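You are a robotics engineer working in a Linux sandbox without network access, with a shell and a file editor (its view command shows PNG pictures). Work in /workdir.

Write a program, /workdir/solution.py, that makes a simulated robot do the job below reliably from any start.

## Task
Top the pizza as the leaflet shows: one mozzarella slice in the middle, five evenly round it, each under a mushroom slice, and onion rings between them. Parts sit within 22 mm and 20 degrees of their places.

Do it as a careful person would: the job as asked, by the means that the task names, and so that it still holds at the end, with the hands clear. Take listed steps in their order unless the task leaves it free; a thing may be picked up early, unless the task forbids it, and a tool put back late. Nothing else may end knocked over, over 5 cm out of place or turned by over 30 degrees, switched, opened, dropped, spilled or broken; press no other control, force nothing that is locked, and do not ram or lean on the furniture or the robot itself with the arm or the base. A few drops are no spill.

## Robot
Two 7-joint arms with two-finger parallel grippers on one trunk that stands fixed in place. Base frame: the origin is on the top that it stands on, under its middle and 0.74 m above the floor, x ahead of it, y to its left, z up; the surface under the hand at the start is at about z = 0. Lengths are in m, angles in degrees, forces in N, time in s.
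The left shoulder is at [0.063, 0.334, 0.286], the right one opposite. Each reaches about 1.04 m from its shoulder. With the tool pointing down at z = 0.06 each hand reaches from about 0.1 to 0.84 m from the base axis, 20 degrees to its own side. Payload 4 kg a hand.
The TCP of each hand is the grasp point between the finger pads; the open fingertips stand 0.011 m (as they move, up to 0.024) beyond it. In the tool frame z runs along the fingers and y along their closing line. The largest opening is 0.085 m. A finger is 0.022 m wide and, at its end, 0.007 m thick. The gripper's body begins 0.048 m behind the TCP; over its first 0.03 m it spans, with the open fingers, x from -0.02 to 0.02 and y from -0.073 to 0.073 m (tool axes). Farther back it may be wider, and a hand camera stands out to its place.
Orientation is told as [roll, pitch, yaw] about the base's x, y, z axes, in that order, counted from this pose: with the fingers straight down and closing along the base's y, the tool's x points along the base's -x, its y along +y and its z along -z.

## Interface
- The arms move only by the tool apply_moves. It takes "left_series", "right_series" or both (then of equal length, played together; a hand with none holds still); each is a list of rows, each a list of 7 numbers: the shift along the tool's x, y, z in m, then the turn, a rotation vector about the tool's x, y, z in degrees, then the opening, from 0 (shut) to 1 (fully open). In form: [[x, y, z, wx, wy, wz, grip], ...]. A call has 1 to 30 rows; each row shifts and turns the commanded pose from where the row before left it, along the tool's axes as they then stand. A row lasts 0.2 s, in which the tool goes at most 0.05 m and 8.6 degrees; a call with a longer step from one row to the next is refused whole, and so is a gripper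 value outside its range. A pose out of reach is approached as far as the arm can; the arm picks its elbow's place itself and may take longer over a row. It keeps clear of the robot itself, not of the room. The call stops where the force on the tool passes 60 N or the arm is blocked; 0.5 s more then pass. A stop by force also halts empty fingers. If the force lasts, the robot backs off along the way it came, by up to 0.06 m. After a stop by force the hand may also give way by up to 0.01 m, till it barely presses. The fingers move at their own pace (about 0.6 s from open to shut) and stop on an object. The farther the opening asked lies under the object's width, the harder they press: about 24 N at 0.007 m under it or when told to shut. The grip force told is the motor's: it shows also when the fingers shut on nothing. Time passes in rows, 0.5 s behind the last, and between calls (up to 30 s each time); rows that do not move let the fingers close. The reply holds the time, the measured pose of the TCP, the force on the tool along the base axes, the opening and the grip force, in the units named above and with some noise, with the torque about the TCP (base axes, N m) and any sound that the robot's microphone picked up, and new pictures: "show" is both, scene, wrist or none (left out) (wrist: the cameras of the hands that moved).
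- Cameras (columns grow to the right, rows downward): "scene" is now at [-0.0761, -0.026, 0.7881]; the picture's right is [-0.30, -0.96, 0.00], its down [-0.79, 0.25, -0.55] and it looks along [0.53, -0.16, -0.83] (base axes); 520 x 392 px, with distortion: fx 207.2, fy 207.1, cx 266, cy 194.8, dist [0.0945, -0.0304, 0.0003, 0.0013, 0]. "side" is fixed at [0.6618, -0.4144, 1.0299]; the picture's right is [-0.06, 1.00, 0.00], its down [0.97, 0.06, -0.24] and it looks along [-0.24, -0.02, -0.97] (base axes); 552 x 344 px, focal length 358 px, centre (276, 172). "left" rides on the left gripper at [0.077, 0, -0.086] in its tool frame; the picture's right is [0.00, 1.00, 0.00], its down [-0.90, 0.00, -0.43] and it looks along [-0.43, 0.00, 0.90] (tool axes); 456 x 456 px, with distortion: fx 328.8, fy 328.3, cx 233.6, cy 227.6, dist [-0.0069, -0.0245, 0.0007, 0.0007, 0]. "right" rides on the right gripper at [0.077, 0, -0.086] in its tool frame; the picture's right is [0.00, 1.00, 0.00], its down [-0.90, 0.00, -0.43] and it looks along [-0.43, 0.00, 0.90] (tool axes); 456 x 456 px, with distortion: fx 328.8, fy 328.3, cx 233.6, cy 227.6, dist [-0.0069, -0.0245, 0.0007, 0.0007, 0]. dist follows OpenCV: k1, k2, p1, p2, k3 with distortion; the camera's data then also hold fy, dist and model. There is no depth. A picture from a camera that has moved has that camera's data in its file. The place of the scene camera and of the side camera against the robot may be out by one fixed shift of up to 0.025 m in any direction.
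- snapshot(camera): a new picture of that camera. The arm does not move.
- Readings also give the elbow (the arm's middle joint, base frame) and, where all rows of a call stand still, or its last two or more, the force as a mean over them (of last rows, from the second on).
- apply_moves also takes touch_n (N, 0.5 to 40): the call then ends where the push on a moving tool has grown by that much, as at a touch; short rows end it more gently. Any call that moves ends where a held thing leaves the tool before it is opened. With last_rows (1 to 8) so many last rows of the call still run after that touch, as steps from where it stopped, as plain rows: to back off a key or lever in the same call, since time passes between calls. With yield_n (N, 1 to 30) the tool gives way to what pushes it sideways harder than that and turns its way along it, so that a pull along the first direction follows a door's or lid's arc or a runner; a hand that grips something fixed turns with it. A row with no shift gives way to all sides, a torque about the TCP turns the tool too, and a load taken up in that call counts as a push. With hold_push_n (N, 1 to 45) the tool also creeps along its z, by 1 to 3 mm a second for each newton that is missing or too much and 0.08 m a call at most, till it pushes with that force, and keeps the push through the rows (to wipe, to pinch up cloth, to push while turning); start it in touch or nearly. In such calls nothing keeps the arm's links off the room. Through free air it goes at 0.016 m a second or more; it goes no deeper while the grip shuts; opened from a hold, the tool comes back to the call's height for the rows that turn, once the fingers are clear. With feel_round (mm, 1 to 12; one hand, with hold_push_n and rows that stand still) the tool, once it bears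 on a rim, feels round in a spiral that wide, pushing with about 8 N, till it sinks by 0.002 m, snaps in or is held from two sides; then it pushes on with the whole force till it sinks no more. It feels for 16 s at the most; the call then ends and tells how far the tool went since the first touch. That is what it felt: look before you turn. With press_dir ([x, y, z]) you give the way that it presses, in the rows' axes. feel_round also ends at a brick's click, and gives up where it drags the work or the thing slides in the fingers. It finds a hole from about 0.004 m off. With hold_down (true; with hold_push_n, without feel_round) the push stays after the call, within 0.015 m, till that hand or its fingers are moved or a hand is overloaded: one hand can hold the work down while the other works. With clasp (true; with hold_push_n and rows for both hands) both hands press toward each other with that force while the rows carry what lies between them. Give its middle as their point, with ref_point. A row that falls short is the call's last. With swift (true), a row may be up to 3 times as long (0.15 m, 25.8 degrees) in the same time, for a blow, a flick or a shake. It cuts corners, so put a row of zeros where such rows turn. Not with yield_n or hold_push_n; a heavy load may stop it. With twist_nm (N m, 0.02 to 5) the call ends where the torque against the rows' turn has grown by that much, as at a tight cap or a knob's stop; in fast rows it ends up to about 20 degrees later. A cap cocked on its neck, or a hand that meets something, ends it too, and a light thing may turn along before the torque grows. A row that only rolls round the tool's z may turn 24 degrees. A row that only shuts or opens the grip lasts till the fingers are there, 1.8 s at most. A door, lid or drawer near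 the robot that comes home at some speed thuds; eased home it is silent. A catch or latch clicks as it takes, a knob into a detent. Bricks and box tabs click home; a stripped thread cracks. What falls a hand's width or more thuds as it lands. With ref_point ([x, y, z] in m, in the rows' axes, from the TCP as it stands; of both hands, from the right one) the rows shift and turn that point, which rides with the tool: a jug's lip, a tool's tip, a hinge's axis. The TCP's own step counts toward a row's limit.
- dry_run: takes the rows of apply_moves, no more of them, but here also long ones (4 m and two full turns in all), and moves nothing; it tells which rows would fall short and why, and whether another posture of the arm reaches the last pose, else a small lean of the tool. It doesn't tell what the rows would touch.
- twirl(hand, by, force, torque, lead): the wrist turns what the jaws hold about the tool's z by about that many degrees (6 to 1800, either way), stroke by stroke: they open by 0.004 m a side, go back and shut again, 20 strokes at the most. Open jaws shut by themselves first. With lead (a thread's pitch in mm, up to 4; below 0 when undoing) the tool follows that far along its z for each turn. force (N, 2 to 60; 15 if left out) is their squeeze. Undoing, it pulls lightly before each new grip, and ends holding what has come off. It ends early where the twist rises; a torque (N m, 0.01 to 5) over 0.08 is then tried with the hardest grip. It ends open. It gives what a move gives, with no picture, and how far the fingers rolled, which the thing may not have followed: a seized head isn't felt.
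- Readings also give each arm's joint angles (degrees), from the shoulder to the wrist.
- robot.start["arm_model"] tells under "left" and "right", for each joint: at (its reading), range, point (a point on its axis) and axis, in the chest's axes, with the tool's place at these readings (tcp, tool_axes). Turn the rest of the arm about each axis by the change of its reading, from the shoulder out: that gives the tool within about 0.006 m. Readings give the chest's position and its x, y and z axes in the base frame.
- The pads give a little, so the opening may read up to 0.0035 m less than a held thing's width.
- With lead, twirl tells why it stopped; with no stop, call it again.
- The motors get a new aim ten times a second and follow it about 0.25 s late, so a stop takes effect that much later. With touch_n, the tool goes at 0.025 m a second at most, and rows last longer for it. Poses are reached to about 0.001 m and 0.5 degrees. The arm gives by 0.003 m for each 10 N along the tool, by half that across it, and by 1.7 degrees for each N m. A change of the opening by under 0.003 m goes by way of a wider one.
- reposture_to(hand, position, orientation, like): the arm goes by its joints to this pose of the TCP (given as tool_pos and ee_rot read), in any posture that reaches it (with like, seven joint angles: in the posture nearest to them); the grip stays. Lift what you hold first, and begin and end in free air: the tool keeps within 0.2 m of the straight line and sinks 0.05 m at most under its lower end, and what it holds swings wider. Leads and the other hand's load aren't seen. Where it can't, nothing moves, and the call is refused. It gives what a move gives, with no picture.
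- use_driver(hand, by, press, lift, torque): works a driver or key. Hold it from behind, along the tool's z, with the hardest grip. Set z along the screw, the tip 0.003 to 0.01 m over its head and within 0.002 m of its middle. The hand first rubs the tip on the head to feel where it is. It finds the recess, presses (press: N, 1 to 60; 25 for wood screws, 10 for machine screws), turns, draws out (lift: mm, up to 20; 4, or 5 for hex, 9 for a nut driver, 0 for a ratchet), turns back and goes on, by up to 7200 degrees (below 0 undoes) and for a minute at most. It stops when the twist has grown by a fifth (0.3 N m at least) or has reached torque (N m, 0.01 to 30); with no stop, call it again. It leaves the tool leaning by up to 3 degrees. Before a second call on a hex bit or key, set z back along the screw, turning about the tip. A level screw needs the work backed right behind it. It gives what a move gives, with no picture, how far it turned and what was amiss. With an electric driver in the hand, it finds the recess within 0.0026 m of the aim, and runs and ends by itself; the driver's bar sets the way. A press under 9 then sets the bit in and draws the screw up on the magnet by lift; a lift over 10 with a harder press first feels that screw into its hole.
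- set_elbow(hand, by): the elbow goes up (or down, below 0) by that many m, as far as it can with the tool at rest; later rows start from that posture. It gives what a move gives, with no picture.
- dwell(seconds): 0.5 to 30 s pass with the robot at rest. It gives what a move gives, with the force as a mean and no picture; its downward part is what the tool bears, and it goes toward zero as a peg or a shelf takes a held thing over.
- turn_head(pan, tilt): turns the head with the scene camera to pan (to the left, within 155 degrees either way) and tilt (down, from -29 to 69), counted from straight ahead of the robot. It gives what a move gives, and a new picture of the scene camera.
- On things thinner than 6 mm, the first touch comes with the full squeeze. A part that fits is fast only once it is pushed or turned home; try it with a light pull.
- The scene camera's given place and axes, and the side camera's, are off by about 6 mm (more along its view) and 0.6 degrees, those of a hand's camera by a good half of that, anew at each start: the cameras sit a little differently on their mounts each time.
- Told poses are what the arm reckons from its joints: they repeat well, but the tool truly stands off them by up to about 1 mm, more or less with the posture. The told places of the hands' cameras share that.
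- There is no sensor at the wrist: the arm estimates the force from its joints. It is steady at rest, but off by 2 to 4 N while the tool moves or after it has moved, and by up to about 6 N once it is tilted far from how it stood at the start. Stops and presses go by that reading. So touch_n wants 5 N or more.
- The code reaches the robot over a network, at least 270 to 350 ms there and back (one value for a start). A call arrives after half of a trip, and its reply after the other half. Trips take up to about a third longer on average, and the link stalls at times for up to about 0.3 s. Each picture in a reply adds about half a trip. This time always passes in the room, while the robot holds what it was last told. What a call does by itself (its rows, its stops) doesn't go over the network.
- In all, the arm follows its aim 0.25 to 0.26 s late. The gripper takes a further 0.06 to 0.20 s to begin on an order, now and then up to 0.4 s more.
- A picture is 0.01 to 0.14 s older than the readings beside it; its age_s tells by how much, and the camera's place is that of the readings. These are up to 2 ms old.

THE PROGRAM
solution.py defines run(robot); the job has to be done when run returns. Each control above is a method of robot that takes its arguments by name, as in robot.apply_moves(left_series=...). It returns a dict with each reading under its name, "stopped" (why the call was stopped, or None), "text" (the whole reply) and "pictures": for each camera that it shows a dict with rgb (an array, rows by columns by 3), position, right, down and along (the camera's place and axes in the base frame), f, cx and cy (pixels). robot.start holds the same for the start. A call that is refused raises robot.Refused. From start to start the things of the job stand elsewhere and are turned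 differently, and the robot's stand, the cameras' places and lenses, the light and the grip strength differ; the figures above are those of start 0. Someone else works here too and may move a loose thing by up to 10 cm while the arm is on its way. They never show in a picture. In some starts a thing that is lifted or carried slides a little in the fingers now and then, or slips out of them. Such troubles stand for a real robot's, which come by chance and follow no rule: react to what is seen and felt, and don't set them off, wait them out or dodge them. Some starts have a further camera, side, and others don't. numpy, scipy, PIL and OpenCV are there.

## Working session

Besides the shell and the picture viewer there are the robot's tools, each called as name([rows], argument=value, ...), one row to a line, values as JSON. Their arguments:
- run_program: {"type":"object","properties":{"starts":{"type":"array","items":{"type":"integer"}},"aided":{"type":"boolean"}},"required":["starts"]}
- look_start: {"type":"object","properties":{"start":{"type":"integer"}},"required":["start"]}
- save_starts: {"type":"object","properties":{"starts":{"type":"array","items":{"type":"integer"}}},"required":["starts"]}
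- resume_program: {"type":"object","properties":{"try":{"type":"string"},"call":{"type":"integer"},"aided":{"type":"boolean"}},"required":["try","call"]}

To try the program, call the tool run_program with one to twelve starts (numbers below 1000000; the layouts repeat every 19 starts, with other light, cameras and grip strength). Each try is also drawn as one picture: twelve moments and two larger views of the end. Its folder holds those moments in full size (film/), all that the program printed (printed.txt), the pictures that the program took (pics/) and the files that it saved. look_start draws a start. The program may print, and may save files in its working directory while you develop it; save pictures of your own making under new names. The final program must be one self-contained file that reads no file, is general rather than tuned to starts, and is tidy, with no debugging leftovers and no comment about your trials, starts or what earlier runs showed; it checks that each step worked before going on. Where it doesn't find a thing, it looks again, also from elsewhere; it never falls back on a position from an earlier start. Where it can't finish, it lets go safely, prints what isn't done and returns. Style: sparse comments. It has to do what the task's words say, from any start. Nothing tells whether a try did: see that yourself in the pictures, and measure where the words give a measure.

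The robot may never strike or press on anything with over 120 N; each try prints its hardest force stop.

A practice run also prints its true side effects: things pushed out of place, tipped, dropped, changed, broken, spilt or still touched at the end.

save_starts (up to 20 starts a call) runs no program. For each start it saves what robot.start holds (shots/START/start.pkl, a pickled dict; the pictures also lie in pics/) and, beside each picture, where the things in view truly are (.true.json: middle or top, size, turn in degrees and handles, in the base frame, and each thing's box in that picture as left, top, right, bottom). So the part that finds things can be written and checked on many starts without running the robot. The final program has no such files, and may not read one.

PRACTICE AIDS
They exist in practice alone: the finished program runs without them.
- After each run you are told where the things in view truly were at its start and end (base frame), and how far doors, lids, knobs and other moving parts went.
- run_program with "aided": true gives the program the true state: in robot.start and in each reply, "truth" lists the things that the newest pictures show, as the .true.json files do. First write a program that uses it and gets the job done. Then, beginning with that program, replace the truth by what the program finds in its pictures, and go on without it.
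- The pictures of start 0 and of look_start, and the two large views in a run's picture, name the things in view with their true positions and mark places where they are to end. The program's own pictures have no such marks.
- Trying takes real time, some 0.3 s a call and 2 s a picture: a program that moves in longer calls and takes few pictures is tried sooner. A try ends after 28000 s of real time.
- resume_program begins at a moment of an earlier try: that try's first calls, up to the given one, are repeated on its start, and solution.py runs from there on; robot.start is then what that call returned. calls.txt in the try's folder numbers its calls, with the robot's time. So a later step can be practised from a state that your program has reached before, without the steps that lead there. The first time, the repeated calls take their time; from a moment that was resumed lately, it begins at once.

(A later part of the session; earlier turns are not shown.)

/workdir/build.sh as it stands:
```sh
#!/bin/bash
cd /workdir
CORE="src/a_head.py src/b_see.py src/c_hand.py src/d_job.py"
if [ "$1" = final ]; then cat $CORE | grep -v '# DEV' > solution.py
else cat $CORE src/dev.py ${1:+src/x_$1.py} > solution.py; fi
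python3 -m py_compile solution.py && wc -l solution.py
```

```bash
cd /workdir && cat src/b_see.py
```

```text
# ---------------------------------------------------------------- shapes

def edge(points):
    """Middles and left normals of a line given in mm; the brighter side is on its left."""
    points = np.asarray(points, float) / 1000
    step = np.diff(points, axis=0)
    normals = np.c_[-step[:, 1], step[:, 0]] / np.linalg.norm(step, axis=1)[:, None]
    return np.c_[points[:-1] + step / 2, np.zeros(len(step)), normals, np.zeros(len(step))]


def arc(centre, a, b, start, end, count, lean=0):
    return (unit(np.linspace(start, end, count + 1)) * [a, b, 0] @ turn(UP * lean).T)[:, :2] + centre


def cheese_edges():
    a = np.linspace(0, 360, 73)
    r = 27 + 0.93 * unit(2 * a + 90)[:, 0] + 0.5 * unit(5 * a + 57)[:, 0]
    return edge(unit(a)[:, :2] * r[:, None]) - [0, 0, 0.0012, 0, 0, 0]


def mushroom_edges():
    stem = [(-7, -9), (-7, -13), (-7, -17)], [(-5, -19.3), (0, -19.3), (5, -19.3)], [(7, -17), (7, -13), (7, -9)]
    return np.vstack([edge(arc((0, -2.5), 20.5, 20, 5, 175, 26)),
                      edge(arc((-12.6, -3.5), 5.8, 3.1, 360, 0, 14, 25)),
                      edge(arc((12.6, -3.5), 5.8, 3.1, 360, 0, 14, -25)),
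                      *map(edge, stem)])


def onion_edges():
    return np.vstack([edge(arc((0, 0), 18.3, 18.3, 0, 360, 40)), edge(arc((0, 0), 14.7, 14.7, 360, 0, 32))])


@dataclass(frozen=True, eq=False)
class Kind:
    name: str
    edges: np.ndarray
    radius: float
    thick: float
    shorter: float    # by how much it is smaller along its y than along its x
    turns: int        # templates tried in a search
    spare: float      # opening over its width, to come down round it
    pinch: float      # opening under its width, to hold it
    tip_gap: float    # fingertips above its underside

    def width(self, angle):
        return 2 * self.radius - self.shorter * abs(unit(angle)[0])


# The mushroom is soft: its pinch is firm enough to stall the fingers and too light to dent it.
CHEESE = Kind("mozzarella slice", cheese_edges(), 0.0275, 0.010, 0.0, 1, 0.0170, 0.0050, 0.002)
MUSHROOM = Kind("mushroom slice", mushroom_edges(), 0.0228, 0.009, 0.006, 30, 0.0110, 0.0061, 0.002)
ONION = Kind("onion ring", onion_edges(), 0.0200, 0.010, 0.0, 1, 0.0160, 0.0050, 0.003)
KINDS = (CHEESE, MUSHROOM, ONION)


@dataclass(eq=False)
class Part:
    kind: Kind
    top: np.ndarray   # middle of the upper face
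    axes: np.ndarray
    score: float = 0.0
    measured: bool = False  # its height and slant were seen, not assumed

    @property
    def yaw(self):
        return bearing(self.axes[:, 0])

    @property
    def tilt(self):
        return float(np.degrees(np.arccos(np.clip(self.axes[2, 2], -1, 1))))

    @property
    def highest(self):
        return self.top[2] + self.kind.radius * np.hypot(*self.axes[:2, 2])

    @property
    def lowest(self):
        return 2 * self.top[2] - self.highest - self.kind.thick * self.axes[2, 2]

    def covers(self, other):
        return self.top[2] > other.top[2] + 0.003 and apart(self.top, other.top) < self.kind.radius + other.kind.radius - 0.004

    def edges(self):
        return self.top + self.kind.edges[:, :3] @ self.axes.T, self.kind.edges[:, 3:] @ self.axes.T

    def moved(self, rotation, shift):
        return replace(self, top=rotation @ self.top + shift, axes=rotation @ self.axes)


# ---------------------------------------------------------------- pictures

class View:
    def __init__(self, picture, tool_axes=np.eye(3), mount=np.zeros(6)):
        self.lens = picture
        self.tool_axes = tool_axes
        self.told = (np.array(picture["position"], float),
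                     np.array([picture[k] for k in ("right", "down", "along")], float).T)
        self.position, self.axes = self.pose(mount)
        rgb = cv2.GaussianBlur(picture["rgb"].astype(np.float32), (0, 0), 0.7)
        r, g, b = cv2.split(rgb)
        self.light = np.log(0.25 * r + 0.35 * g + 0.4 * b + 20)
        self.red = (r - g) / (r + g + 30)
        self.pale = (b + 5) / (np.maximum(r, g) + 30)

    def pose(self, mount):
        """The camera's place and axes, corrected by its mount's shift (m) and turn (degrees)."""
        position, axes = self.told
        return position + self.tool_axes @ mount[:3], turn(self.tool_axes @ mount[3:]) @ axes

    def project(self, points):
        c = (points - self.position) @ self.axes
        depth = np.maximum(c[..., 2], 1e-6)
        x, y = c[..., 0] / depth, c[..., 1] / depth
        r2 = x * x + y * y
        k1, k2, p1, p2, k3 = self.lens.get("dist", np.zeros(5))
        gain = 1 + r2 * (k1 + r2 * (k2 + r2 * k3))
        u = self.lens["f"] * (x * gain + 2 * p1 * x * y + p2 * (r2 + 2 * x * x)) + self.lens["cx"]
        v = self.lens.get("fy", self.lens["f"]) * (y * gain + p1 * (r2 + 2 * y * y) + 2 * p2 * x * y) + self.lens["cy"]
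        rows, columns = self.light.shape
        return u, v, (r2 < 2.8) & (u > 1) & (v > 1) & (u < columns - 2) & (v < rows - 2)

    def shows(self, part):
        """Whether the part's place is in a hand's picture, clear of its fingers."""
        _, rows, inside = self.project(part.top + part.kind.radius * unit(np.arange(0.0, 360, 90)))
        return inside.all() and rows.max() < 0.6 * len(self.light)

    def sample(self, image, points):
        u, v, inside = self.project(points)
        return map_coordinates(image, [v * inside, u * inside], order=1), inside


def grid(centre, z, half, step):
    ticks = np.arange(-round(half / step), round(half / step) + 1) * step
    x, y = np.meshgrid(centre[0] + ticks, centre[1] + ticks)
    return np.dstack([x, y, np.full_like(x, z)])


def slopes(view, image, points, soft):
    """Directions in which a picture gets brighter, on a grid of points."""
    flat, inside = view.sample(image, points)
    gy, gx = np.gradient(cv2.GaussianBlur(flat, (0, 0), 0.7))
    weight = cv2.erode(inside.astype(np.float32), np.ones((7, 7))) / (np.hypot(gx, gy) + soft)
    return np.dstack([gx * weight, gy * weight]).astype(np.float32)


def correlate(field, edges, step, yaw=0):
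    rotation = turn(UP * yaw)
    points, normals = edges[:, :3] @ rotation.T / step, edges[:, 3:] @ rotation.T
    half = int(np.abs(points).max()) + 4
    kernel = np.zeros((2 * half + 1, 2 * half + 1, 2), np.float32)
    cells = np.rint(points).astype(int) + half
    np.add.at(kernel, (cells[:, 1], cells[:, 0]), normals[:, :2] / len(edges))
    padded = cv2.copyMakeBorder(field, half, half, half, half, cv2.BORDER_CONSTANT)
    return cv2.matchTemplate(padded, cv2.GaussianBlur(kernel, (0, 0), 0.8), cv2.TM_CCORR)


def peaks(score, least, spacing, most):
    score = score.copy()
    for _ in range(most):
        row, column = np.unravel_index(score.argmax(), score.shape)
        if score[row, column] < least:
            return
        yield row, column
        cv2.circle(score, (int(column), int(row)), int(spacing), -1.0, -1)


def nearest_edges(view, image, points, normals, reach):
    """Per point: how far along its normal the picture rises most, and by how much per mm."""
    offsets = np.linspace(-reach, reach, 25)
    step = offsets[1] - offsets[0]
    profile, inside = view.sample(image, points[:, None] + offsets[:, None] * normals[:, None])
    rise = np.gradient(profile, axis=1) * 0.001 / step
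    best = (rise * (1 - 0.4 * (offsets / reach) ** 2)).argmax(1)
    i, k = np.arange(len(points)), np.clip(best, 1, len(offsets) - 2)
    before, top, after = rise[i, k - 1], rise[i, k], rise[i, k + 1]
    fine = np.clip(0.5 * (after - before) / np.maximum(2 * top - before - after, 1e-6), -1, 1)
    return offsets[k] + fine * step, np.where(inside.all(1) & (best == k), top, 0)


def agreement(part, view):
    """How well the picture's edges follow the part's, from -1 to 1."""
    points, normals = part.edges()
    step = max(0.0006, np.linalg.norm(view.position - part.top) / view.lens["f"])
    rises = []
    for way in (normals, np.cross(normals, part.axes[:, 2])):
        ahead, inside = view.sample(view.light, points + step * way)
        behind, also = view.sample(view.light, points - step * way)
        rises.append((ahead - behind) * inside * also)
    return float(np.mean(rises[0] / (np.hypot(*rises) + 0.03)))


def fit(part, views, free=False):
    """Draws the part onto its edges in the views; a free fit also finds its height and slant."""
    points, normals = part.kind.edges[:, :3], part.kind.edges[:, 3:]
    give = np.array([30, 30, 20, 30, 30, 40] if free else [30, 30, 0.1, 0.01, 0.01, 40])

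    def posed(q):
        return replace(part, top=part.top + q[:3] / 1000, axes=turn([q[3], q[4], 0]) @ turn(UP * q[5]) @ part.axes)

    def misfit(q):
        trial, out = posed(q), [q / give]
        for view, rays, weight in found:
            camera, ways = (view.position - trial.top) @ trial.axes, rays @ trial.axes
            hits = camera + ways * ((points[:, 2] - camera[2]) / ways[:, 2])[:, None]
            error = ((hits - points) * normals).sum(1) / 0.0004
            out.append(weight * error / (1 + error ** 2) ** 0.25)
        return np.concatenate(out)

    q = np.zeros(6)
    for reach in (0.005,) * free + (0.0035, 0.0025, 0.0018):
        (places, ways), found = posed(q).edges(), []
        for view in views:
            offset, rise = nearest_edges(view, view.light, places, ways, reach)
            found.append((view, places + offset[:, None] * ways - view.position, np.clip(rise / 0.1, 0, 1)))
        q = least_squares(misfit, q, method="lm", max_nfev=80, xtol=1e-4, ftol=1e-4).x
    return replace(posed(q), score=float(np.mean([agreement(posed(q), view) for view in views])))


def with_turn(part, views):
    """Finds how a slice of cheese is turned from the slight waves of its outline."""
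    model = np.hypot(*CHEESE.edges[:, :2].T)
    angles = np.degrees(np.arctan2(CHEESE.edges[:, 1], CHEESE.edges[:, 0]))
    yaws, misfit = np.arange(0, 360, 3), 0
    for view in views:
        offset, rise = nearest_edges(view, view.light, *part.edges(), 0.003)
        weight = np.clip(rise / 0.1, 0, 1)[:, None]
        basis = weight * np.c_[np.ones_like(angles), unit(angles)[:, :2]]
        rest = weight * ((model - offset)[:, None] - np.interp(angles[:, None] - yaws, angles, model, period=360))
        rest -= basis @ np.linalg.lstsq(basis, rest, rcond=None)[0]
        misfit = misfit + np.minimum(np.abs(rest), 0.001).sum(0)
    return fit(replace(part, axes=part.axes @ turn(UP * yaws[misfit.argmin()])), views)


def find_parts(view, kind, centre, z, half, least=0.5):
    """Parts of a kind that lie about level, their tops near height z, within half of centre."""
    step = 0.0012
    points = grid(centre, z, half + 0.032, step)
    field = slopes(view, view.light, points, 0.025)
    yaws = np.arange(kind.turns) * 360 / kind.turns
    scores = np.array([correlate(field, kind.edges, step, yaw) for yaw in yaws])
    parts = []
    for row, column in peaks(scores.max(0), 0.25, 0.018 / step, 12):
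        part = Part(kind, at_height(points[row, column], z), turn(UP * yaws[scores[:, row, column].argmax()]))
        part = fit(part, [view])
        if kind is CHEESE and part.score > 0.3:
            part = with_turn(part, [view])
        if part.score >= least and all(apart(part.top, other.top) > 0.015 for other in parts):
            parts.append(part)
    return parts


def sight(view, part, reach):
    """The best match of a part near where it was."""
    matches = [fit(part, [view])]
    if matches[0].score < 0.8 and part.tilt < 3:
        found = find_parts(view, part.kind, part.top, part.top[2], reach, 0.3)
        matches += [new for new in found if apart(new.top, part.top) < reach]
    return max(matches, key=lambda match: match.score)


def still_there(part, views):
    again = fit(part, views)
    return again.score > 0.6 and apart(again.top, part.top) < 0.005


def onto_level(view, points, z):
    """Where the camera's rays through the points meet the level z."""
    rays = points - view.position
    return view.position + rays * (z - view.position[2]) / rays[..., 2:]


def find_strays(views, kind, centre, half):
    """Parts of a kind at any height and slant, from views of different sides."""
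    step, centre = 0.0015, at_height(centre, 0.02)
    plane = grid(centre, centre[2], half + 0.04, step)
    fields = [slopes(view, view.light, plane, 0.025) for view in views]
    places = np.array([grid(centre, z, half, step) for z in np.arange(0.008, 0.046, 0.003)])
    cells = [np.clip(np.rint((onto_level(view, places, centre[2]) - plane[0, 0]) / step).astype(int), 0, len(plane) - 1)
             for view in views]
    cells = [cell[..., 1] * len(plane) + cell[..., 0] for cell in cells]
    slants = [np.zeros(3), *(17 * unit(np.arange(0, 360, 60))), *(33 * unit(np.arange(0, 360, 30)))]
    shapes = [turn(slant) @ turn(UP * 360 * i / kind.turns) for slant in slants for i in range(kind.turns)]
    best, which = np.zeros(places.shape[:3], np.float32), np.zeros(places.shape[:3], int)
    for number, axes in enumerate(shapes):
        score = 0
        for view, field, cell in zip(views, fields, cells):
            points, normals = Part(kind, centre, axes).edges()
            outline = np.c_[onto_level(view, points, centre[2]) - centre, normals]
            score = score + correlate(field, outline, step).ravel()[cell] / len(views)
        which[score > best] = number
        best = np.maximum(best, score)
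    parts = []
    for row, column in peaks(best.max(0), 0.2, 0.012 / step, 10):
        layer = best[:, row, column].argmax()
        part = Part(kind, places[layer, row, column], shapes[which[layer, row, column]])
        part = fit(part, views, free=True)
        if kind is CHEESE and part.score > 0.3:
            part = fit(with_turn(part, views), views, free=True)
        parts.append(replace(part, measured=True))
    kept = []
    for part in sorted(parts, key=lambda part: -part.score):
        if not any(np.linalg.norm(part.top - better.top) < 0.008
                   or part.top[2] > better.top[2] and apart(part.top, better.top) < 0.7 * kind.radius for better in kept):
            kept.append(part)
    return kept


SAUCE_EDGE = edge(arc((0, 0), SAUCE_R * 1000, SAUCE_R * 1000, 0, 360, 180))


def sauce_edge(view, centre, reach):
    """Outward offsets of the sauce's edge from where it should be, and where that edge is clear."""
    points, inward = at_height(centre, SAUCE_Z + 0.001) + SAUCE_EDGE[:, :3], SAUCE_EDGE[:, 3:]
    offset, rise = nearest_edges(view, view.red, points, inward, reach)
    places = points + offset[:, None] * inward
    brighter = view.sample(view.light, places - 0.005 * inward)[0] - view.sample(view.light, places + 0.005 * inward)[0]
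    return -offset, (rise > 0.02) & (brighter > 0.1)


def find_pizza(view, near, half, step=0.003):
    """The pizza's middle and the share of the sauce's edge that was seen."""
    points = grid(near, SAUCE_Z, half + SAUCE_R, step)
    score = correlate(slopes(view, view.red, points, 0.03), SAUCE_EDGE, step)
    centre = points[np.unravel_index(score.argmax(), score.shape)]
    outward = -SAUCE_EDGE[:, 3:5]
    for reach in (0.012, 0.008):
        offset, clear = sauce_edge(view, centre, reach)
        if clear.sum() < 20:
            return centre, 0.0
        shift = least_squares(lambda q: (outward @ q[:2] + q[2] - offset)[clear], np.zeros(3),
                              loss="soft_l1", f_scale=0.002).x
        centre = centre + [shift[0], shift[1], 0]
    return centre, float(np.mean(clear & (np.abs(outward @ shift[:2] + shift[2] - offset) < 0.005)))


@dataclass
class Leaflet:
    foot: np.ndarray  # middle of its lower edge
    facing: float     # the way that its reader looks, in degrees

    def points(self, right, up):
        rise = unit(self.facing) * np.cos(np.radians(LEAFLET_SLOPE)) + UP * np.sin(np.radians(LEAFLET_SLOPE))
        return self.foot + np.multiply.outer(right, unit(self.facing - 90)) + np.multiply.outer(up, rise)


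def find_leaflet(view, pizza):
    """Fits the leaflet by its red drawings and by its lower border against the table."""
    drawings = np.array([(-0.150, 0.172), (-0.049, 0.172), (0.052, 0.172), (0.151, 0.172),
                         (-0.150, 0.050), (-0.024, 0.066), (0.127, 0.060)])
    spots = (drawings[:, None] + 0.022 * unit(np.arange(0, 360, 60))[:, :2]).reshape(-1, 2)
    w, along, up = LEAFLET_W / 2, np.linspace(-0.19, 0.19, 24), np.linspace(0.01, 0.12, 6)

    def border(inset):
        return np.vstack([np.c_[along, 0 * along + inset], np.c_[0 * up + w - inset, up], np.c_[0 * up - w + inset, up]])

    marks = [spots, border(0.006), border(-0.008), np.c_[along, 0 * along + 0.122]]
    cuts = np.cumsum([len(m) for m in marks])[:-1]
    marks = np.vstack(marks)

    def leaflet(q):
        return Leaflet(at_height(pizza, 0) + unit(q[0]) * q[1] / 100 + unit(q[0] - 90) * q[2] / 100, q[0])

    def likeness(points):
        red, inside = view.sample(view.red, points)
        red = np.split(np.clip(red, 0, 0.3) * inside, cuts, -1)
        pale = np.split(view.sample(view.pale, points)[0] * inside, cuts, -1)
        return np.minimum(red[0].mean(-1) - (red[1].mean(-1) + red[3].mean(-1)) / 2, 0.2), (pale[1] - pale[2]).mean(-1)

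    places = np.array([(d, s) for d in np.arange(15, 32) for s in np.arange(-14, 15, 2)], float)
    tries = []
    for facing in np.arange(0.0, 360, 3):
        shifts = (places[:, :1] * unit(facing) + places[:, 1:] * unit(facing - 90)) / 100
        score = sum(likeness(leaflet([facing, 0, 0]).points(*marks.T) + shifts[:, None]))
        tries.append((score.max(), facing, *places[score.argmax()]))
    start = np.array(max(tries)[1:])
    best = minimize(lambda q: -sum(likeness(leaflet(q).points(*marks.T))), start, method="Nelder-Mead",
                    options={"initial_simplex": np.vstack([start, start + np.eye(3)])}).x
    return leaflet(best), min(likeness(leaflet(best).points(*marks.T)))
```

```bash
cd /workdir && sed -n 300,440p src/d_job.py; cat src/dev.py src/x_light.py; cat dev/ed.py; ls; ls runs 2>/dev/null | tail -20
```

```text
        """Looks at a spot closely from two sides and notes the parts of a kind there, however they lie."""
        hands = [hand for hand in self.hands if hand.calibrated]
        views = [self.look_at(spot, 0.19 if again else 0.17, hands, unlike) for unlike in (2 * again, 1)]
        if None in views or np.linalg.norm(views[0].position - views[1].position) < 0.05:
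            self.survey(spot)
            return
        strays = find_strays(views, kind, spot, CLOSE_VIEW)
        LOG("INSPECT", kind.name, (spot * 1000).round(), [(*(p.top * 1000).round().astype(int).tolist(), round(p.tilt), round(p.score, 2)) for p in strays if p.score > 0.45])  # DEV
        old, loose = self.known(kind), self.loose()
        for part in strays:
            same = [other for other in old if np.linalg.norm(other.top - part.top) < 0.009]
            doubtful = part.tilt > 50 or any(other not in loose for other in same)
            if part.score > (0.8 if doubtful else SURE) and not self.on_leaflet(part):
                self.parts = [other for other in self.parts if other not in same] + [self.settled(part, views)]
        for part in old:
            if (part in self.parts and np.abs(part.top - spot)[:2].max() < CLOSE_VIEW and all(view.shows(part) for view in views)
                    and not self.covered(part) and not still_there(part, views)):
                LOG("   GONE", (part.top * 1000).round())  # DEV
                self.parts.remove(part)
        self.note(views[1], spot, CLOSE_VIEW, [other for other in KINDS if other is not kind])

    def hunt(self, kind, spot, lost=0):
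        """Looks closely at and round a spot till no part of the kind is unaccounted for."""
        count = min(len(self.known(kind)) + lost, NEEDED[kind])
        shifts = [np.zeros(3)] * 2 + [0.1 * unit(self.phase + angle) for angle in (90, -90, 180, 0)]
        for number, shift in enumerate(shifts):
            self.inspect(spot + shift, kind, again=number == 1)
            if len(self.known(kind)) >= count:
                return

    def search(self, kind, number):
        """One more look for parts of a kind: on their board, round the pizza, then closely all over."""
        wide = [self.boards[kind]] * 2 if kind in self.boards else []
        wide += [self.pizza + r * unit(self.phase + a) for r in (0.22, 0.4) for a in (90, -90, 135, -135, 180, 60, -60)]
        close = [self.pizza + right * unit(self.phase - 90) + far * unit(self.phase)
                 for right in (0, -0.15, 0.15, -0.3, 0.3) for far in (0, -0.15, 0.12)]
        if number < len(wide):
            self.survey(wide[number], unlike=int(number == 1))
        elif number < len(wide + close):
            self.inspect((wide + close)[number], kind)
        else:
            raise Stuck("no further %s was found within reach" % kind.name)

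    def view_pizza(self):
        """Looks at the pizza from above and follows it if it has been moved."""
        spot = self.pizza
        for attempt in range(7):
            view = self.look_at(spot, LOOK_FROM + 0.03 * min(attempt, 3), unlike=int(attempt > 3))
            centre, share = (spot, 0) if view is None else find_pizza(view, spot, 0.16)
            LOG("pizza", (centre * 1000).round(1), "share %.2f" % share)  # DEV
            if share > 0.5 and apart(centre, spot) < 0.03:
                self.follow_pizza(centre, view)
                return view
            if share > 0.2:
                spot = centre
            else:
                scene = View(self.robot.snapshot(camera="scene")["pictures"]["scene"])
                centre, share = find_pizza(scene, self.pizza, 0.35, 0.004)
                spot = centre + self.scene_error if share > 0.3 else spot
        raise Stuck("the pizza was lost from sight")

    def check_pizza(self):
        """Checks what lies on the pizza, with a close look at whatever is not as it should be."""
        missed = self.note(self.view_pizza(), self.pizza, PAN_R)
        for part in filter(self.on_pizza, missed + [part for part in self.loose() if not part.measured]):
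            if part in missed and part in self.parts:
                self.hunt(part.kind, part.top)
            elif part in self.parts:
                self.inspect(part.top, part.kind)

    def follow_pizza(self, centre, view):
        """Moves the pattern with the pizza, and turns it as the parts on it show."""
        riders = list(filter(self.on_pizza, self.parts))

        def carried(part, angle):
            return part.moved(turn(UP * angle), centre - turn(UP * angle) @ self.pizza)

        angle, marks = 0.0, [part for part in riders if apart(part.top, self.pizza) > 0.05]
        if marks and apart(centre, self.pizza) > 0.008:
            angles = np.arange(-35.0, 36)
            scores = np.array([np.mean([agreement(carried(part, a), view) for part in marks]) for a in angles])
            if scores.max() > max(0.35, scores[angles == 0].max() + 0.15):
                angle = angles[scores.argmax()]
            LOG("PIZZA MOVED", ((centre - self.pizza) * 1000).round(), angle, "%.2f %.2f" % (scores.max(), scores[35]))  # DEV
        self.parts = [carried(part, angle) if part in riders else part for part in self.parts]
        self.pizza, self.phase = centre, self.phase + angle

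    def pizza_unmoved(self, view):
        offset, clear = sauce_edge(view, self.pizza, 0.02)
        near = clear & (np.abs(offset) < 0.008)
        LOG("   sauce edge", int(near.sum()), "of", int(clear.sum()))  # DEV
        return near.sum() >= max(14, 0.7 * clear.sum())

    def refind_pizza(self, hand):
        """Looks for the pizza from higher up, with the part in the hand, and tells whether it was found."""
        for _ in range(2):
            above = hand.eased(hand.pose.raised(0.08))
            if self.room_along(hand, [above]) < 0.003 or not hand.go(above, pace=0.03, look=True):
                return False
            view = hand.view()
            centre, share = find_pizza(view, self.pizza, 0.16)
            LOG("refind", (centre * 1000).round(1), "share %.2f" % share)  # DEV
            if share > 0.3:
                self.follow_pizza(centre, view)
                return True
        return False

    # ------------------------------------------------------------ planning

    def finger_room(self, pose, part, width):
        """Free distance beside fingers that hold the part."""
        tips = fingertips(pose.position, pose.axes, width)
        out = spread(tips, self.pizza)
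        gaps = [(out - PAN_R)[(out > CRUST_R) & (tips[:, 2] < RIM_Z)], (CRUST_R - out)[(out < CRUST_R) & (tips[:, 2] < CRUST_Z)]]
        gaps += [spread(tips[tips[:, 2] < other.top[2]], other.top) - other.kind.radius for other in self.parts if other is not part]
        return float(np.concatenate(gaps).min(initial=0.03))

    def blocked(self, pose, part, width):
        """How deep the fingertips would reach into what lies under and round the part."""
        tips = np.vstack([fingertips(pose.position, pose.axes, width + spare) for spare in (0, 0.008)])
        ground = np.maximum(np.interp(spread(tips, self.pizza), *PAN_PROFILE.T), part.lowest)
        for other in self.parts:
            if other is not part:
                ground = np.maximum(ground, other.top[2] * (spread(tips, other.top) < other.kind.radius))
        return max(0.0, (ground + 0.001 - tips[:, 2]).max())

    def grasp(self, hand, part, angle, near=0.0):
        """The pose that grips the part across the given angle of its own, and what speaks against it."""
        kind, normal, width = part.kind, part.axes[:, 2], part.kind.width(angle)
        axes = part.axes @ turn(UP * angle) @ TOOL_DOWN
        tip = part.top - normal * (kind.thick - kind.tip_gap)
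        pose, lean = hand.in_reach(hand.wound(tip + normal * tip_length(width), axes, near), tip)
        if pose is None:
            return None, np.inf
        askew = abs(np.degrees(np.arcsin(pose.axes[:, 1] @ normal)))
        dip = -((fingertips(pose.position, pose.axes, width) - tip) @ normal).min()
        pose = pose.raised(max(0.0, dip - 0.0005), normal)
        blocked = self.blocked(pose, part, width)
        cost = lean / 3 + askew ** 2 / 2 + 2500 * blocked if lean < 22 and askew < 7 else np.inf
        return pose.raised(min(blocked, 0.0035), normal), cost



_LOG = open("log.txt", "w")
_KEPT = []


def LOG(*a):
    print(*a, file=_LOG, flush=True)


def KEEP(hand, picture):
    _KEPT.append(dict(picture, tool=(hand.pose.position, hand.pose.axes), mount=hand.mount.copy(), side=hand.side, width=hand.width, truth=hand.reply.get("truth")))
    LOG("PIC", len(_KEPT) - 1)


def FINISH(job):
    import pickle
    pickle.dump(_KEPT, open("kept.pkl", "wb"))


_print = print


def print(*a, **k):
    if "file" in k or "look" not in str(a[0]):
        _print(*a, **k)
    if "file" not in k:
        _print(*a, file=_LOG, flush=True)


def run(robot):
    rng = np.random.default_rng(3)
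    job = Job(robot)
    job.prepare()
    for hand in job.hands:
        hand.set_fingers(0.0)
        a = hand.squeeze
        hand.read(robot.dwell(seconds=0.5))
        LOG("SHUT", hand.side, a, hand.squeeze, hand.width)
        hand.set_fingers(FULL_OPENING)
    job.survey(job.boards[MUSHROOM])
    job.survey(job.boards[MUSHROOM])
    slots = [s for s in SLOTS if s.step == 3]
    done = []
    for number, (lo, hi) in enumerate([(43.5, 45.2), (43.2, 43.5), (42.9, 43.2), (42.6, 42.9), (42.2, 42.6)]):
        for _ in range(3):
            job.survey(job.boards[MUSHROOM])
            parts = [p for p in sorted(job.known(MUSHROOM), key=lambda p: p.top[0]) if all(apart(p.top, q) > 0.025 for q in done)]
            plan = job.choose(parts[:1], slots) if parts else None
            if plan and job.aim(plan, 0.06):
                break
        else:
            continue
        hand = plan.hand
        hand.lower(plan.pick)
        for i in range(70):
            w0, asked = rng.uniform(50, 62), rng.uniform(lo, hi)
            hand.set_fingers(w0 / 1000)
            opened, t = hand.width, hand.reply["clock"]
            hand.set_fingers(asked / 1000)
            LOG("LIGHT %d angle %d from %.2f %.1f asked %.2f w %.1f F %.1f dt %.1f" % (number, plan.angle, w0, 1000 * opened, asked, 1000 * hand.width, hand.squeeze, hand.reply["clock"] - t))
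        hand.set_fingers(0.06)
        hand.go(plan.pick.raised(0.02), pace=0.01)
        done.append(plan.part.top)
def sub(path, a, b):
    path='/workdir/src/'+path+'.py'; s=open(path).read(); assert s.count(a)==1,(path,s.count(a),a); open(path,'w').write(s.replace(a,b))
def between(path, a, b, new):
    path='/workdir/src/'+path+'.py'; s=open(path).read(); i=s.index(a); j=s.index(b,i); open(path,'w').write(s[:i]+new+s[j:])
__pycache__
build.sh
dev
pics
runs
shots
solution.py
src
start0
031_start107
031_start108
031_start109
032_start110
032_start111
032_start112
032_start113
032_start114
032_start115
032_start116
032_start117
032_start118
033_start118
034_start102
034_start118
035_start118
036_start102
036_start118
037_start118
037_start23
```

```bash
cd /workdir && ./build.sh final && grep -h LIGHT runs/037_start118/log.txt | awk '$2==1' | head -70 | awk '{print $6,$7,$9,$11,$13,$15}' | column -c 200; grep -h LIGHT runs/037_start23/log.txt | awk '$2==1' | awk '{print $6,$7,$9,$11,$13,$15}' | column -c 200; grep -h LIGHT runs/037_start118/log.txt | awk '$2==2' | awk '{print $6,$7,$9,$11,$13,$15}' | column -c 200
```

```text
1379 solution.pybash: column: command not found
bash: column: command not found
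bash: column: command not found
```

```bash
cd /workdir && for r in runs/03[12]_*; do echo $r $(ls $r | head -20 | tr '\n' ' '); done | head -3; for r in runs/02[5-9]_* runs/030_* runs/033*; do [ -f $r/log.txt ] && echo $r $(grep -h "   grip" $r/log.txt | awk '{printf "%.1f/%.1f ", $2*1000,$3}'); done | tail -40
```

```text
runs/031_start100 calls.txt film film.png pics printed.txt solution.py
runs/031_start101 calls.txt film film.png pics printed.txt solution.py
runs/031_start102 calls.txt film film.png pics printed.txt solution.py
runs/025_start23
runs/026_start15
runs/026_start18
runs/026_start23
runs/026_start9
runs/028_start23
runs/029_start23
runs/030_start21 53.6/9.0 53.2/9.6 53.6/9.9 53.2/9.3 53.6/8.9 53.2/9.8 42.0/7.1 42.0/6.9 42.4/7.3 42.0/7.7 42.0/6.9 39.2/13.5 38.4/10.6 40.0/15.7 38.4/11.4 40.4/15.6
runs/030_start24 53.2/10.8 53.2/9.9 53.6/10.2 52.8/8.5 53.6/9.9 53.2/8.8 42.0/7.9 42.0/8.2 42.0/7.6 42.0/7.7 42.0/8.2 38.8/11.9 38.4/11.9 40.0/14.0 40.4/14.2 38.8/11.3
runs/030_start25 53.2/13.2 53.2/13.2 53.2/13.2 53.2/14.1 52.8/13.1 53.2/13.4 52.8/13.0 41.6/10.0 41.6/9.5 41.6/10.1 42.0/8.8 41.6/9.8 39.5/21.7 39.9/21.9 39.5/21.7 39.5/21.9 38.5/14.6
runs/030_start26 53.6/9.9 53.6/9.2 53.1/9.5 53.1/9.5 53.1/8.6 52.9/9.6 42.1/7.3 42.1/8.0 42.3/6.5 42.1/8.3 42.1/8.3 42.1/7.6 39.1/12.3 40.0/15.1 38.4/10.6 40.0/15.1 40.0/15.3
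runs/030_start27 53.1/9.5 53.1/9.3 53.8/8.3 53.8/10.6 53.8/11.1 53.1/7.2 41.9/7.5 41.9/7.7 41.9/7.8 41.9/7.2 41.9/7.6 38.4/11.6 40.0/16.8 38.7/11.3 38.4/10.5 40.3/16.6
runs/030_start28 53.6/12.2 53.3/11.8 53.6/12.2 53.3/11.3 53.3/12.3 53.3/12.3 41.9/8.3 41.9/8.7 41.9/8.4 41.9/8.9 41.9/8.4 39.6/20.3 40.0/25.1 39.2/20.8 39.6/19.8 40.3/25.0
runs/030_start29 53.5/11.9 53.5/10.5 53.5/10.6 53.1/11.4 53.1/11.8 53.1/11.5 39.6/0.7 42.2/8.9 41.9/8.1 41.9/8.1 41.9/8.7 41.9/8.4 36.3/8.8 38.3/12.3 38.3/12.7 38.3/12.6 39.6/18.6 40.3/18.4
runs/030_start30 53.3/7.4 53.6/10.4 53.3/7.3 53.3/9.6 53.3/8.4 52.8/7.6 42.1/7.4 42.4/7.1 42.4/7.5 42.1/6.7 42.4/7.3 40.3/15.6 39.3/13.1 40.3/16.2 40.0/13.2 39.5/12.8
runs/033_start118 53.2/17.4 53.2/18.3 53.2/14.7 52.8/15.5 53.2/16.0 53.2/17.8 42.0/9.1 41.6/11.3 38.5/34.8 36.0/12.2 41.6/11.0 35.7/8.7 41.6/11.7 39.2/25.0 38.5/20.9 39.5/25.3 39.9/26.6 39.9/26.3
```

```bash
cd /workdir && for r in 118 23; do for n in 0 1 2; do echo "== $r $n"; grep -h LIGHT runs/037_start$r/log.txt | awk -v n=$n '$2==n' | awk '{printf "%s>%s:%s/%s  ", $7,$9,$11,$13} END {print ""}'; done; done; cat runs/037_start118/printed.txt | tail -5
```

```text
== 118 0
50.8>43.90:44.4/0.8  59.8>44.49:44.4/0.3  51.1>44.24:44.4/0.7  56.3>43.77:44.1/1.1  58.8>43.69:44.1/1.0  55.3>44.38:44.4/1.0  55.3>44.50:44.4/0.1  59.2>45.13:45.1/0.1  53.2>44.60:44.4/1.0  58.4>44.00:44.8/0.6  49.7>45.15:45.5/0.1  53.6>44.03:44.8/0.1  60.9>44.49:44.8/0.3  55.6>44.81:44.8/0.0  50.8>44.70:44.8/0.0  54.9>43.65:44.1/1.4  58.1>45.08:45.1/0.0  53.2>44.57:45.1/0.1  53.9>44.76:45.1/0.1  59.2>43.87:44.4/0.8  60.5>44.62:45.1/0.2  58.4>44.89:45.1/0.0  55.3>44.79:45.1/0.0  60.5>43.67:44.4/0.8  60.5>44.17:44.8/1.5  55.6>43.75:44.1/0.9  58.8>44.00:44.4/0.7  59.8>43.97:44.4/0.2  57.0>44.18:44.8/0.5  57.7>43.83:44.8/0.7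  52.8>44.77:44.8/0.1  58.8>44.46:44.8/0.2  61.6>43.85:44.1/1.5  59.8>43.79:44.4/1.4  62.3>44.56:44.4/0.5  57.7>45.15:45.5/0.0  59.5>44.84:45.5/0.1  50.4>44.13:44.8/0.9  51.4>43.83:44.1/1.5  52.8>44.96:44.8/0.1  52.2>44.00:44.1/1.3  56.0>44.94:45.1/0.0  61.9>44.70:45.1/0.1  53.2>44.43:45.1/0.0  59.2>43.59:44.4/0.9  58.4>44.13:44.4/0.8  57.7>44.64:44.8/0.4  58.8>44.39:44.8/0.2  56.7>43.84:44.1/1.3  56.0>43.71:44.4/0.7  56.3>44.41:44.4/1.2  59.5>44.17:44.8/0.6  50.8>44.40:44.8/0.2  52.8>44.76:44.8/0.1  54.9>44.15:44.8/0.1  60.9>44.17:44.8/0.0  54.9>44.09:44.8/0.0  55.6>43.66:44.1/0.7  57.0>45.07:45.1/0.0  57.0>44.76:45.1/0.0  61.9>44.93:45.1/0.0  59.2>44.88:45.1/0.1  59.8>43.93:44.4/1.1  56.3>44.08:44.4/1.2  53.6>44.47:44.8/0.4  53.6>44.55:44.8/0.2  56.7>43.68:44.1/1.0  56.0>44.16:44.4/1.0  58.4>43.65:44.4/1.0  52.5>44.37:44.8/1.1  
== 118 1
54.9>43.40:44.1/1.7  53.9>43.26:43.7/2.0  61.6>43.27:44.1/1.5  52.2>43.28:42.7/4.2  54.2>43.27:44.1/1.1  56.7>43.48:44.1/1.0  52.2>43.32:43.7/1.6  58.4>43.47:44.1/1.0  61.9>43.24:42.7/4.4  56.3>43.46:44.1/1.6  50.8>43.38:42.7/4.6  52.5>43.43:44.1/1.7  61.6>43.36:44.1/1.0  50.0>43.22:43.7/2.1  55.6>43.45:44.1/1.3  52.8>43.40:44.1/0.5  55.3>43.28:43.7/1.3  58.4>43.29:44.1/1.2  54.9>43.43:44.4/0.6  56.0>43.44:43.7/1.2  56.3>43.25:44.1/0.4  56.0>43.46:44.4/0.8  57.0>43.49:44.4/0.5  50.4>43.30:44.1/1.1  59.5>43.41:44.1/1.3  57.0>43.40:44.4/0.7  60.5>43.41:44.1/1.6  56.7>43.37:44.1/0.6  58.1>43.30:43.7/2.3  58.4>43.38:44.1/1.6  59.8>43.34:44.1/0.8  50.0>43.36:43.7/1.7  60.5>43.39:44.1/0.8  58.1>43.32:44.4/1.4  53.9>43.42:43.7/2.0  50.4>43.46:44.1/1.2  60.9>43.49:44.4/1.1  52.2>43.23:43.7/1.7  60.5>43.32:44.1/1.2  52.8>43.31:44.4/1.5  58.1>43.25:43.7/1.8  55.6>43.40:44.1/1.0  58.8>43.20:43.7/1.8  60.5>43.33:44.1/1.8  55.6>43.37:44.1/1.2  53.9>43.47:44.4/0.9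  52.5>43.36:44.1/1.3  51.4>43.38:44.1/0.9  60.9>43.46:44.4/0.8  52.5>43.39:43.7/1.9  60.9>43.26:44.1/1.0  54.9>43.41:44.4/0.8  59.2>43.34:43.7/1.8  57.7>43.40:44.1/0.5  53.9>43.40:44.4/1.1  57.0>43.41:43.7/2.1  56.7>43.30:44.1/1.1  54.9>43.48:44.4/1.0  52.2>43.24:43.7/1.9  50.8>43.46:44.1/1.5  61.9>43.27:43.7/2.1  53.6>43.26:44.1/1.1  57.7>43.35:44.1/0.9  59.8>43.26:43.7/1.9  60.5>43.34:44.1/1.0  59.8>43.44:44.1/1.2  61.2>43.35:43.7/1.9  57.7>43.37:44.1/1.0  52.8>43.35:44.1/0.6  61.2>43.47:43.7/2.1  
== 118 2
50.4>43.10:42.7/5.5  54.2>42.94:42.7/4.9  52.5>43.14:44.1/1.6  61.6>43.06:42.7/4.5  54.2>43.05:44.1/1.6  59.8>43.12:43.7/2.4  51.1>42.96:42.7/4.9  60.5>43.05:44.1/1.1  57.7>43.13:43.7/2.4  57.0>43.12:42.7/5.4  56.3>42.97:42.7/5.1  52.5>43.20:44.1/2.3  50.8>43.11:43.7/1.9  60.5>42.97:42.7/4.5  50.4>43.02:42.3/5.2  54.2>43.04:42.7/4.8  55.3>43.18:44.1/2.0  51.4>43.18:42.7/5.1  50.4>43.18:44.1/1.2  53.6>43.12:43.7/1.8  50.4>43.03:42.7/4.3  58.4>43.09:42.7/5.1  60.5>42.95:44.1/2.2  54.9>43.08:43.7/3.0  50.4>43.15:42.7/4.9  55.6>42.97:42.7/5.1  52.5>43.10:44.1/1.5  50.8>42.97:43.7/2.6  53.2>42.98:42.7/4.5  59.5>43.08:42.7/4.9  61.2>43.11:44.1/0.8  53.6>43.00:43.7/2.4  51.1>42.97:42.7/5.2  57.7>43.12:42.7/4.4  53.6>43.00:42.7/4.4  59.5>43.19:44.1/1.4  50.8>42.92:43.7/1.9  59.2>43.05:44.1/1.5  55.6>43.09:43.7/2.3  59.2>42.92:42.7/5.0  61.2>43.19:44.4/0.0  55.6>43.04:43.7/0.1  53.6>43.08:43.7/0.0  52.5>43.06:43.7/0.0  61.6>43.05:43.7/0.1  60.5>42.95:43.7/0.0  60.5>42.94:43.7/0.1  52.5>43.12:43.7/0.2  53.6>42.94:43.7/0.0  51.4>43.14:43.7/0.0  50.4>42.92:43.7/0.0  61.6>43.13:43.7/0.1  54.2>42.96:43.7/0.0  60.5>43.14:43.7/0.0  58.4>43.06:43.7/0.0  56.3>43.19:43.7/0.0  56.3>42.93:43.7/0.1  51.4>43.08:43.7/0.0  59.5>43.09:43.7/0.1  59.5>42.99:43.7/0.0  54.2>42.98:43.7/0.0  54.2>42.98:43.7/0.2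  60.5>42.94:43.7/0.0  52.5>43.11:43.7/0.1  54.2>43.00:43.7/0.1  61.6>43.17:43.7/0.0  52.5>42.95:43.7/0.1  56.3>43.07:43.7/0.1  54.2>43.08:43.7/0.1  58.4>43.14:43.7/0.1  
== 23 0
51.2>43.90:44.8/1.4  59.5>44.49:44.8/0.6  51.5>44.24:44.8/0.2  55.7>43.77:44.2/1.0  59.2>43.69:44.5/1.0  55.0>44.38:44.8/0.5  55.7>44.50:44.8/1.4  58.9>45.13:45.4/0.0  53.8>44.60:44.8/0.1  58.9>44.00:44.2/0.4  49.9>45.15:45.1/0.1  54.1>44.03:44.5/0.8  61.1>44.49:44.8/0.8  55.7>44.81:44.8/0.4  50.9>44.70:44.8/0.0  54.7>43.65:44.2/1.3  57.9>45.08:45.1/0.1  53.1>44.57:45.1/0.0  54.1>44.76:45.1/0.2  59.2>43.87:44.5/0.6  60.5>44.62:44.8/1.1  58.2>44.89:44.8/0.5  55.7>44.79:44.8/0.0  60.8>43.67:44.2/0.8  60.2>44.17:44.5/0.8  56.3>43.75:44.8/1.2  58.9>44.00:44.8/0.1  60.8>43.97:44.2/1.1  57.3>44.18:44.5/0.9  57.3>43.83:44.8/1.2  52.8>44.77:44.8/0.3  59.5>44.46:44.8/0.1  61.4>43.85:44.2/0.9  60.2>43.79:44.5/0.6  61.1>44.56:44.8/0.8  57.6>45.15:45.4/0.1  59.5>44.84:44.8/0.4  50.9>44.13:44.8/0.0  50.9>43.83:44.2/0.3  53.1>44.96:45.1/0.1  51.8>44.00:44.5/1.2  56.3>44.94:45.1/0.1  62.4>44.70:45.1/0.0  52.5>44.43:44.8/1.2  58.2>43.59:44.2/1.3  57.9>44.13:44.5/1.0  57.3>44.64:45.1/0.2  58.2>44.39:44.5/1.4  56.3>43.84:44.2/1.3  56.0>43.71:44.5/0.1  56.0>44.41:44.5/1.3  59.5>44.17:44.8/0.9  50.9>44.40:44.8/0.1  52.8>44.76:44.8/0.1  54.7>44.15:44.8/0.0  60.8>44.17:44.8/0.1  54.7>44.09:44.2/1.4  56.0>43.66:44.5/0.7  56.3>45.07:45.1/0.0  57.3>44.76:45.1/0.0  61.1>44.93:45.1/0.0  59.2>44.88:45.1/0.0  60.5>43.93:44.8/1.1  55.7>44.08:44.8/0.0  53.8>44.47:44.8/0.1  53.8>44.55:44.8/0.2  57.0>43.68:44.2/0.3  55.0>44.16:44.5/1.1  58.2>43.65:44.2/1.9  51.5>44.37:44.8/0.1  
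== 23 1
54.7>43.40:44.2/1.1  54.1>43.26:43.5/1.7  61.4>43.27:44.2/1.0  51.8>43.28:43.5/2.0  54.4>43.27:44.2/1.1  57.0>43.48:44.5/1.1  51.8>43.32:43.5/2.4  58.9>43.47:44.2/0.9  62.1>43.24:43.5/1.8  56.3>43.46:44.2/1.5  50.9>43.38:44.5/0.8  51.8>43.43:43.5/2.1  61.4>43.36:44.2/2.1  49.9>43.22:43.5/1.6  55.7>43.45:44.2/1.3  52.8>43.40:44.5/1.5  55.0>43.28:43.5/2.0  58.9>43.29:42.9/4.2  54.4>43.43:44.2/1.7  56.0>43.44:44.5/1.1  56.0>43.25:43.5/2.2  55.7>43.46:44.2/1.2  57.0>43.49:44.5/1.2  50.6>43.30:44.2/2.2  59.5>43.41:44.2/1.3  57.3>43.40:44.5/0.9  60.5>43.41:44.2/1.5  57.0>43.37:44.2/1.1  57.9>43.30:43.5/2.2  58.2>43.38:44.2/0.8  60.2>43.34:44.5/0.5  50.6>43.36:44.2/1.5  60.8>43.39:44.2/1.4  57.9>43.32:43.5/2.0  54.4>43.42:44.2/1.0  50.9>43.46:44.5/0.8  61.1>43.49:43.5/1.2  51.5>43.23:44.2/1.0  61.1>43.32:43.5/2.1  53.8>43.31:44.2/1.0  57.9>43.25:43.5/2.1  56.3>43.40:44.2/1.5  58.9>43.20:43.5/2.3  60.5>43.33:44.2/1.0  56.0>43.37:44.5/0.8  53.1>43.47:43.5/1.6  52.8>43.36:44.2/0.8  51.8>43.38:42.9/3.8  60.8>43.46:44.2/1.1  51.8>43.39:43.5/1.8  60.5>43.26:44.2/1.8  54.7>43.41:44.5/0.7  59.2>43.34:43.5/2.0  57.6>43.40:44.2/0.7  54.1>43.40:44.5/1.1  57.3>43.41:44.2/1.8  57.0>43.30:44.2/0.4  55.0>43.48:44.5/1.6  52.5>43.24:44.2/1.9  50.9>43.46:42.9/4.8  62.4>43.27:42.9/4.6  53.8>43.26:42.9/4.3  57.6>43.35:44.2/0.9  60.2>43.26:43.5/2.4  60.5>43.34:42.9/4.3  59.5>43.44:44.2/1.5  60.8>43.35:44.5/0.8  57.3>43.37:44.2/2.5  52.8>43.35:44.2/0.9  61.1>43.47:42.9/4.6  
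== 23 2
50.6>43.10:42.9/4.4  54.4>42.94:42.9/5.2  51.5>43.14:42.9/4.8  61.4>43.06:42.9/4.2  54.4>43.05:42.9/4.5  60.5>43.12:44.2/1.4  50.9>42.96:43.5/2.4  60.5>43.05:44.2/1.2  57.9>43.13:43.5/2.1  57.6>43.12:42.2/5.4  56.3>42.97:42.9/5.4  52.5>43.20:44.2/1.2  49.9>43.11:43.5/2.0  60.5>42.97:42.9/4.5  50.6>43.02:42.9/4.7  54.4>43.04:42.9/5.5  55.7>43.18:42.9/4.2  51.5>43.18:42.9/4.9  50.6>43.18:42.9/4.3  54.4>43.12:42.9/4.8  50.6>43.03:42.9/4.9  58.2>43.09:42.9/4.4  59.5>42.95:42.9/4.8  55.7>43.08:44.2/1.7  50.9>43.15:43.5/1.6  55.7>42.97:42.9/4.6  52.5>43.10:42.9/4.5  50.6>42.97:42.9/5.1  53.8>42.98:42.9/5.1  58.2>43.08:42.9/4.5  61.4>43.11:44.2/0.7  54.1>43.00:43.5/2.1  51.5>42.97:42.9/4.4  57.6>43.12:44.2/0.8  54.1>43.00:43.5/2.1  59.5>43.19:44.2/1.5  50.9>42.92:43.5/2.0  59.5>43.05:42.9/4.9  55.7>43.09:42.9/4.3  59.2>42.92:42.9/4.4  61.4>43.19:44.2/1.4  54.7>43.04:43.5/2.1  53.8>43.08:42.9/4.5  52.8>43.06:42.9/4.5  61.4>43.05:42.9/4.9  60.5>42.95:42.9/5.1  60.5>42.94:42.2/5.2  52.5>43.12:42.9/5.0  53.8>42.94:43.5/2.9  51.2>43.14:42.9/4.6  50.6>42.92:42.9/4.9  61.4>43.13:44.2/0.9  54.7>42.96:43.5/2.0  60.5>43.14:42.9/4.4  58.2>43.06:42.9/4.3  56.3>43.19:44.2/1.2  57.0>42.93:43.5/2.4  51.5>43.08:42.9/4.8  58.2>43.09:42.9/4.7  59.5>42.99:42.9/5.4  54.4>42.98:42.9/4.3  54.4>42.98:42.9/4.7  60.5>42.94:42.2/5.3  52.5>43.11:42.9/5.0  54.4>43.00:42.9/4.4  61.4>43.17:44.2/1.3  52.8>42.95:43.5/2.0  56.3>43.07:44.2/0.6  54.1>43.08:43.5/2.0  58.2>43.14:42.9/4.5  
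```

```bash
cd /workdir && cat src/x_angles.py; ls runs | tr '\n' ' '; for f in runs/*/log.txt; do awk '/^PLAN.*mushroom/ {for(i=1;i<=NF;i++) if($i=="angle") a=$(i+1); m=1; next} /^PLAN/ {m=0} /^   grip/ && m {printf "%d %.1f %.1f\n", a%180, $2*1000, $3}' $f; done | awk '{n[$1]++; s[$1]=s[$1] " " $2 "/" $3} END {for (a in n) print a, n[a], substr(s[a],1,400)}' | sort -n
```

```text
_picks = Job.picks
_n = []


def _forced(self, hand, part):
    found = _picks(self, hand, part)
    if part.kind is not MUSHROOM:
        return found
    k = sum(self.tries[s] for s in SLOTS if s.kind is MUSHROOM)
    want = (0, 45, 15, 60, 75, 30)[k % 6]
    return [f for f in found if f[1] % 180 == want] or found


Job.picks = _forced
002_start6 003_start6 004_start6 005_start6 006_start0 007_start0 007_start5 008_start11 008_start3 008_start5 009_start6 010_start6 011_start13 011_start6 012_start0 012_start1 012_start2 012_start3 012_start4 012_start5 012_start7 012_start8 013_start1 013_start10 013_start3 013_start8 014_start12 014_start9 015_start14 015_start15 016_start16 017_start14 017_start17 017_start18 017_start19 017_start20 017_start22 018_start20 018_start23 018_start32 019_start23 020_start23 021_start23 022_start12 022_start23 022_start9 023_start23 024_start23 024_start9 025_start23 026_start15 026_start18 026_start23 026_start9 027_start23 028_start23 029_start23 030_start21 030_start24 030_start25 030_start26 030_start27 030_start28 030_start29 030_start30 031_start100 031_start101 031_start102 031_start103 031_start104 031_start105 031_start106 031_start107 031_start108 031_start109 032_start110 032_start111 032_start112 032_start113 032_start114 032_start115 032_start116 032_start117 032_start118 033_start118 034_start102 034_start118 035_start118 036_start102 036_start118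 037_start118 037_start23 0 62  42.0/7.5 41.9/7.5 41.9/7.4 41.9/7.2 41.9/8.1 41.9/7.7 42.0/7.3 42.0/7.3 42.0/7.2 42.0/7.2 42.0/7.5 42.4/6.5 42.0/7.8 42.0/7.2 42.0/7.3 42.4/6.4 42.0/7.7 42.0/10.0 42.0/8.3 42.0/9.4 42.0/7.6 41.6/9.7 42.4/6.5 42.4/6.8 42.0/8.2 42.0/7.3 42.0/7.6 42.0/8.4 42.0/7.5 42.0/7.6 42.0/8.3 42.5/5.9 42.5/6.9 42.5/6.7 42.5/6.3 42.5/6.6 41.9/8.2 41.9/8.4 41.9/9.2 41.9/8.4 41.9/9.1 42.4/6.7 42.4/7.3 42.4/7.4 42
15 1  36.8/11.9
45 2  37.1/7.3 38.4/8.1
60 1  39.4/12.4
75 3  41.1/13.9 41.2/12.0 41.3/11.7
90 132  42.9/5.2 42.3/5.8 42.3/5.7 42.3/5.8 42.3/6.9 42.0/8.9 42.0/8.6 42.0/8.4 42.0/8.8 42.0/8.1 42.0/8.2 42.0/8.3 42.0/8.3 42.0/8.1 42.0/8.2 42.0/8.4 42.0/8.1 42.0/8.0 41.6/9.5 42.0/9.6 42.0/8.1 42.0/7.5 42.0/8.4 42.0/7.5 42.0/9.3 42.2/9.5 42.0/9.4 42.0/8.8 42.0/8.4 42.0/8.7 42.4/7.2 42.0/7.1 42.0/8.0 42.0/8.4 42.0/8.0 42.0/7.7 42.0/7.9 42.0/8.9 42.0/8.6 42.0/8.2 42.0/8.5 42.0/8.8 42.0/8.8 42.0/8.6 42.
120 1  39.6/14.3
135 3  37.7/7.3 38.0/8.6 38.0/7.7
```

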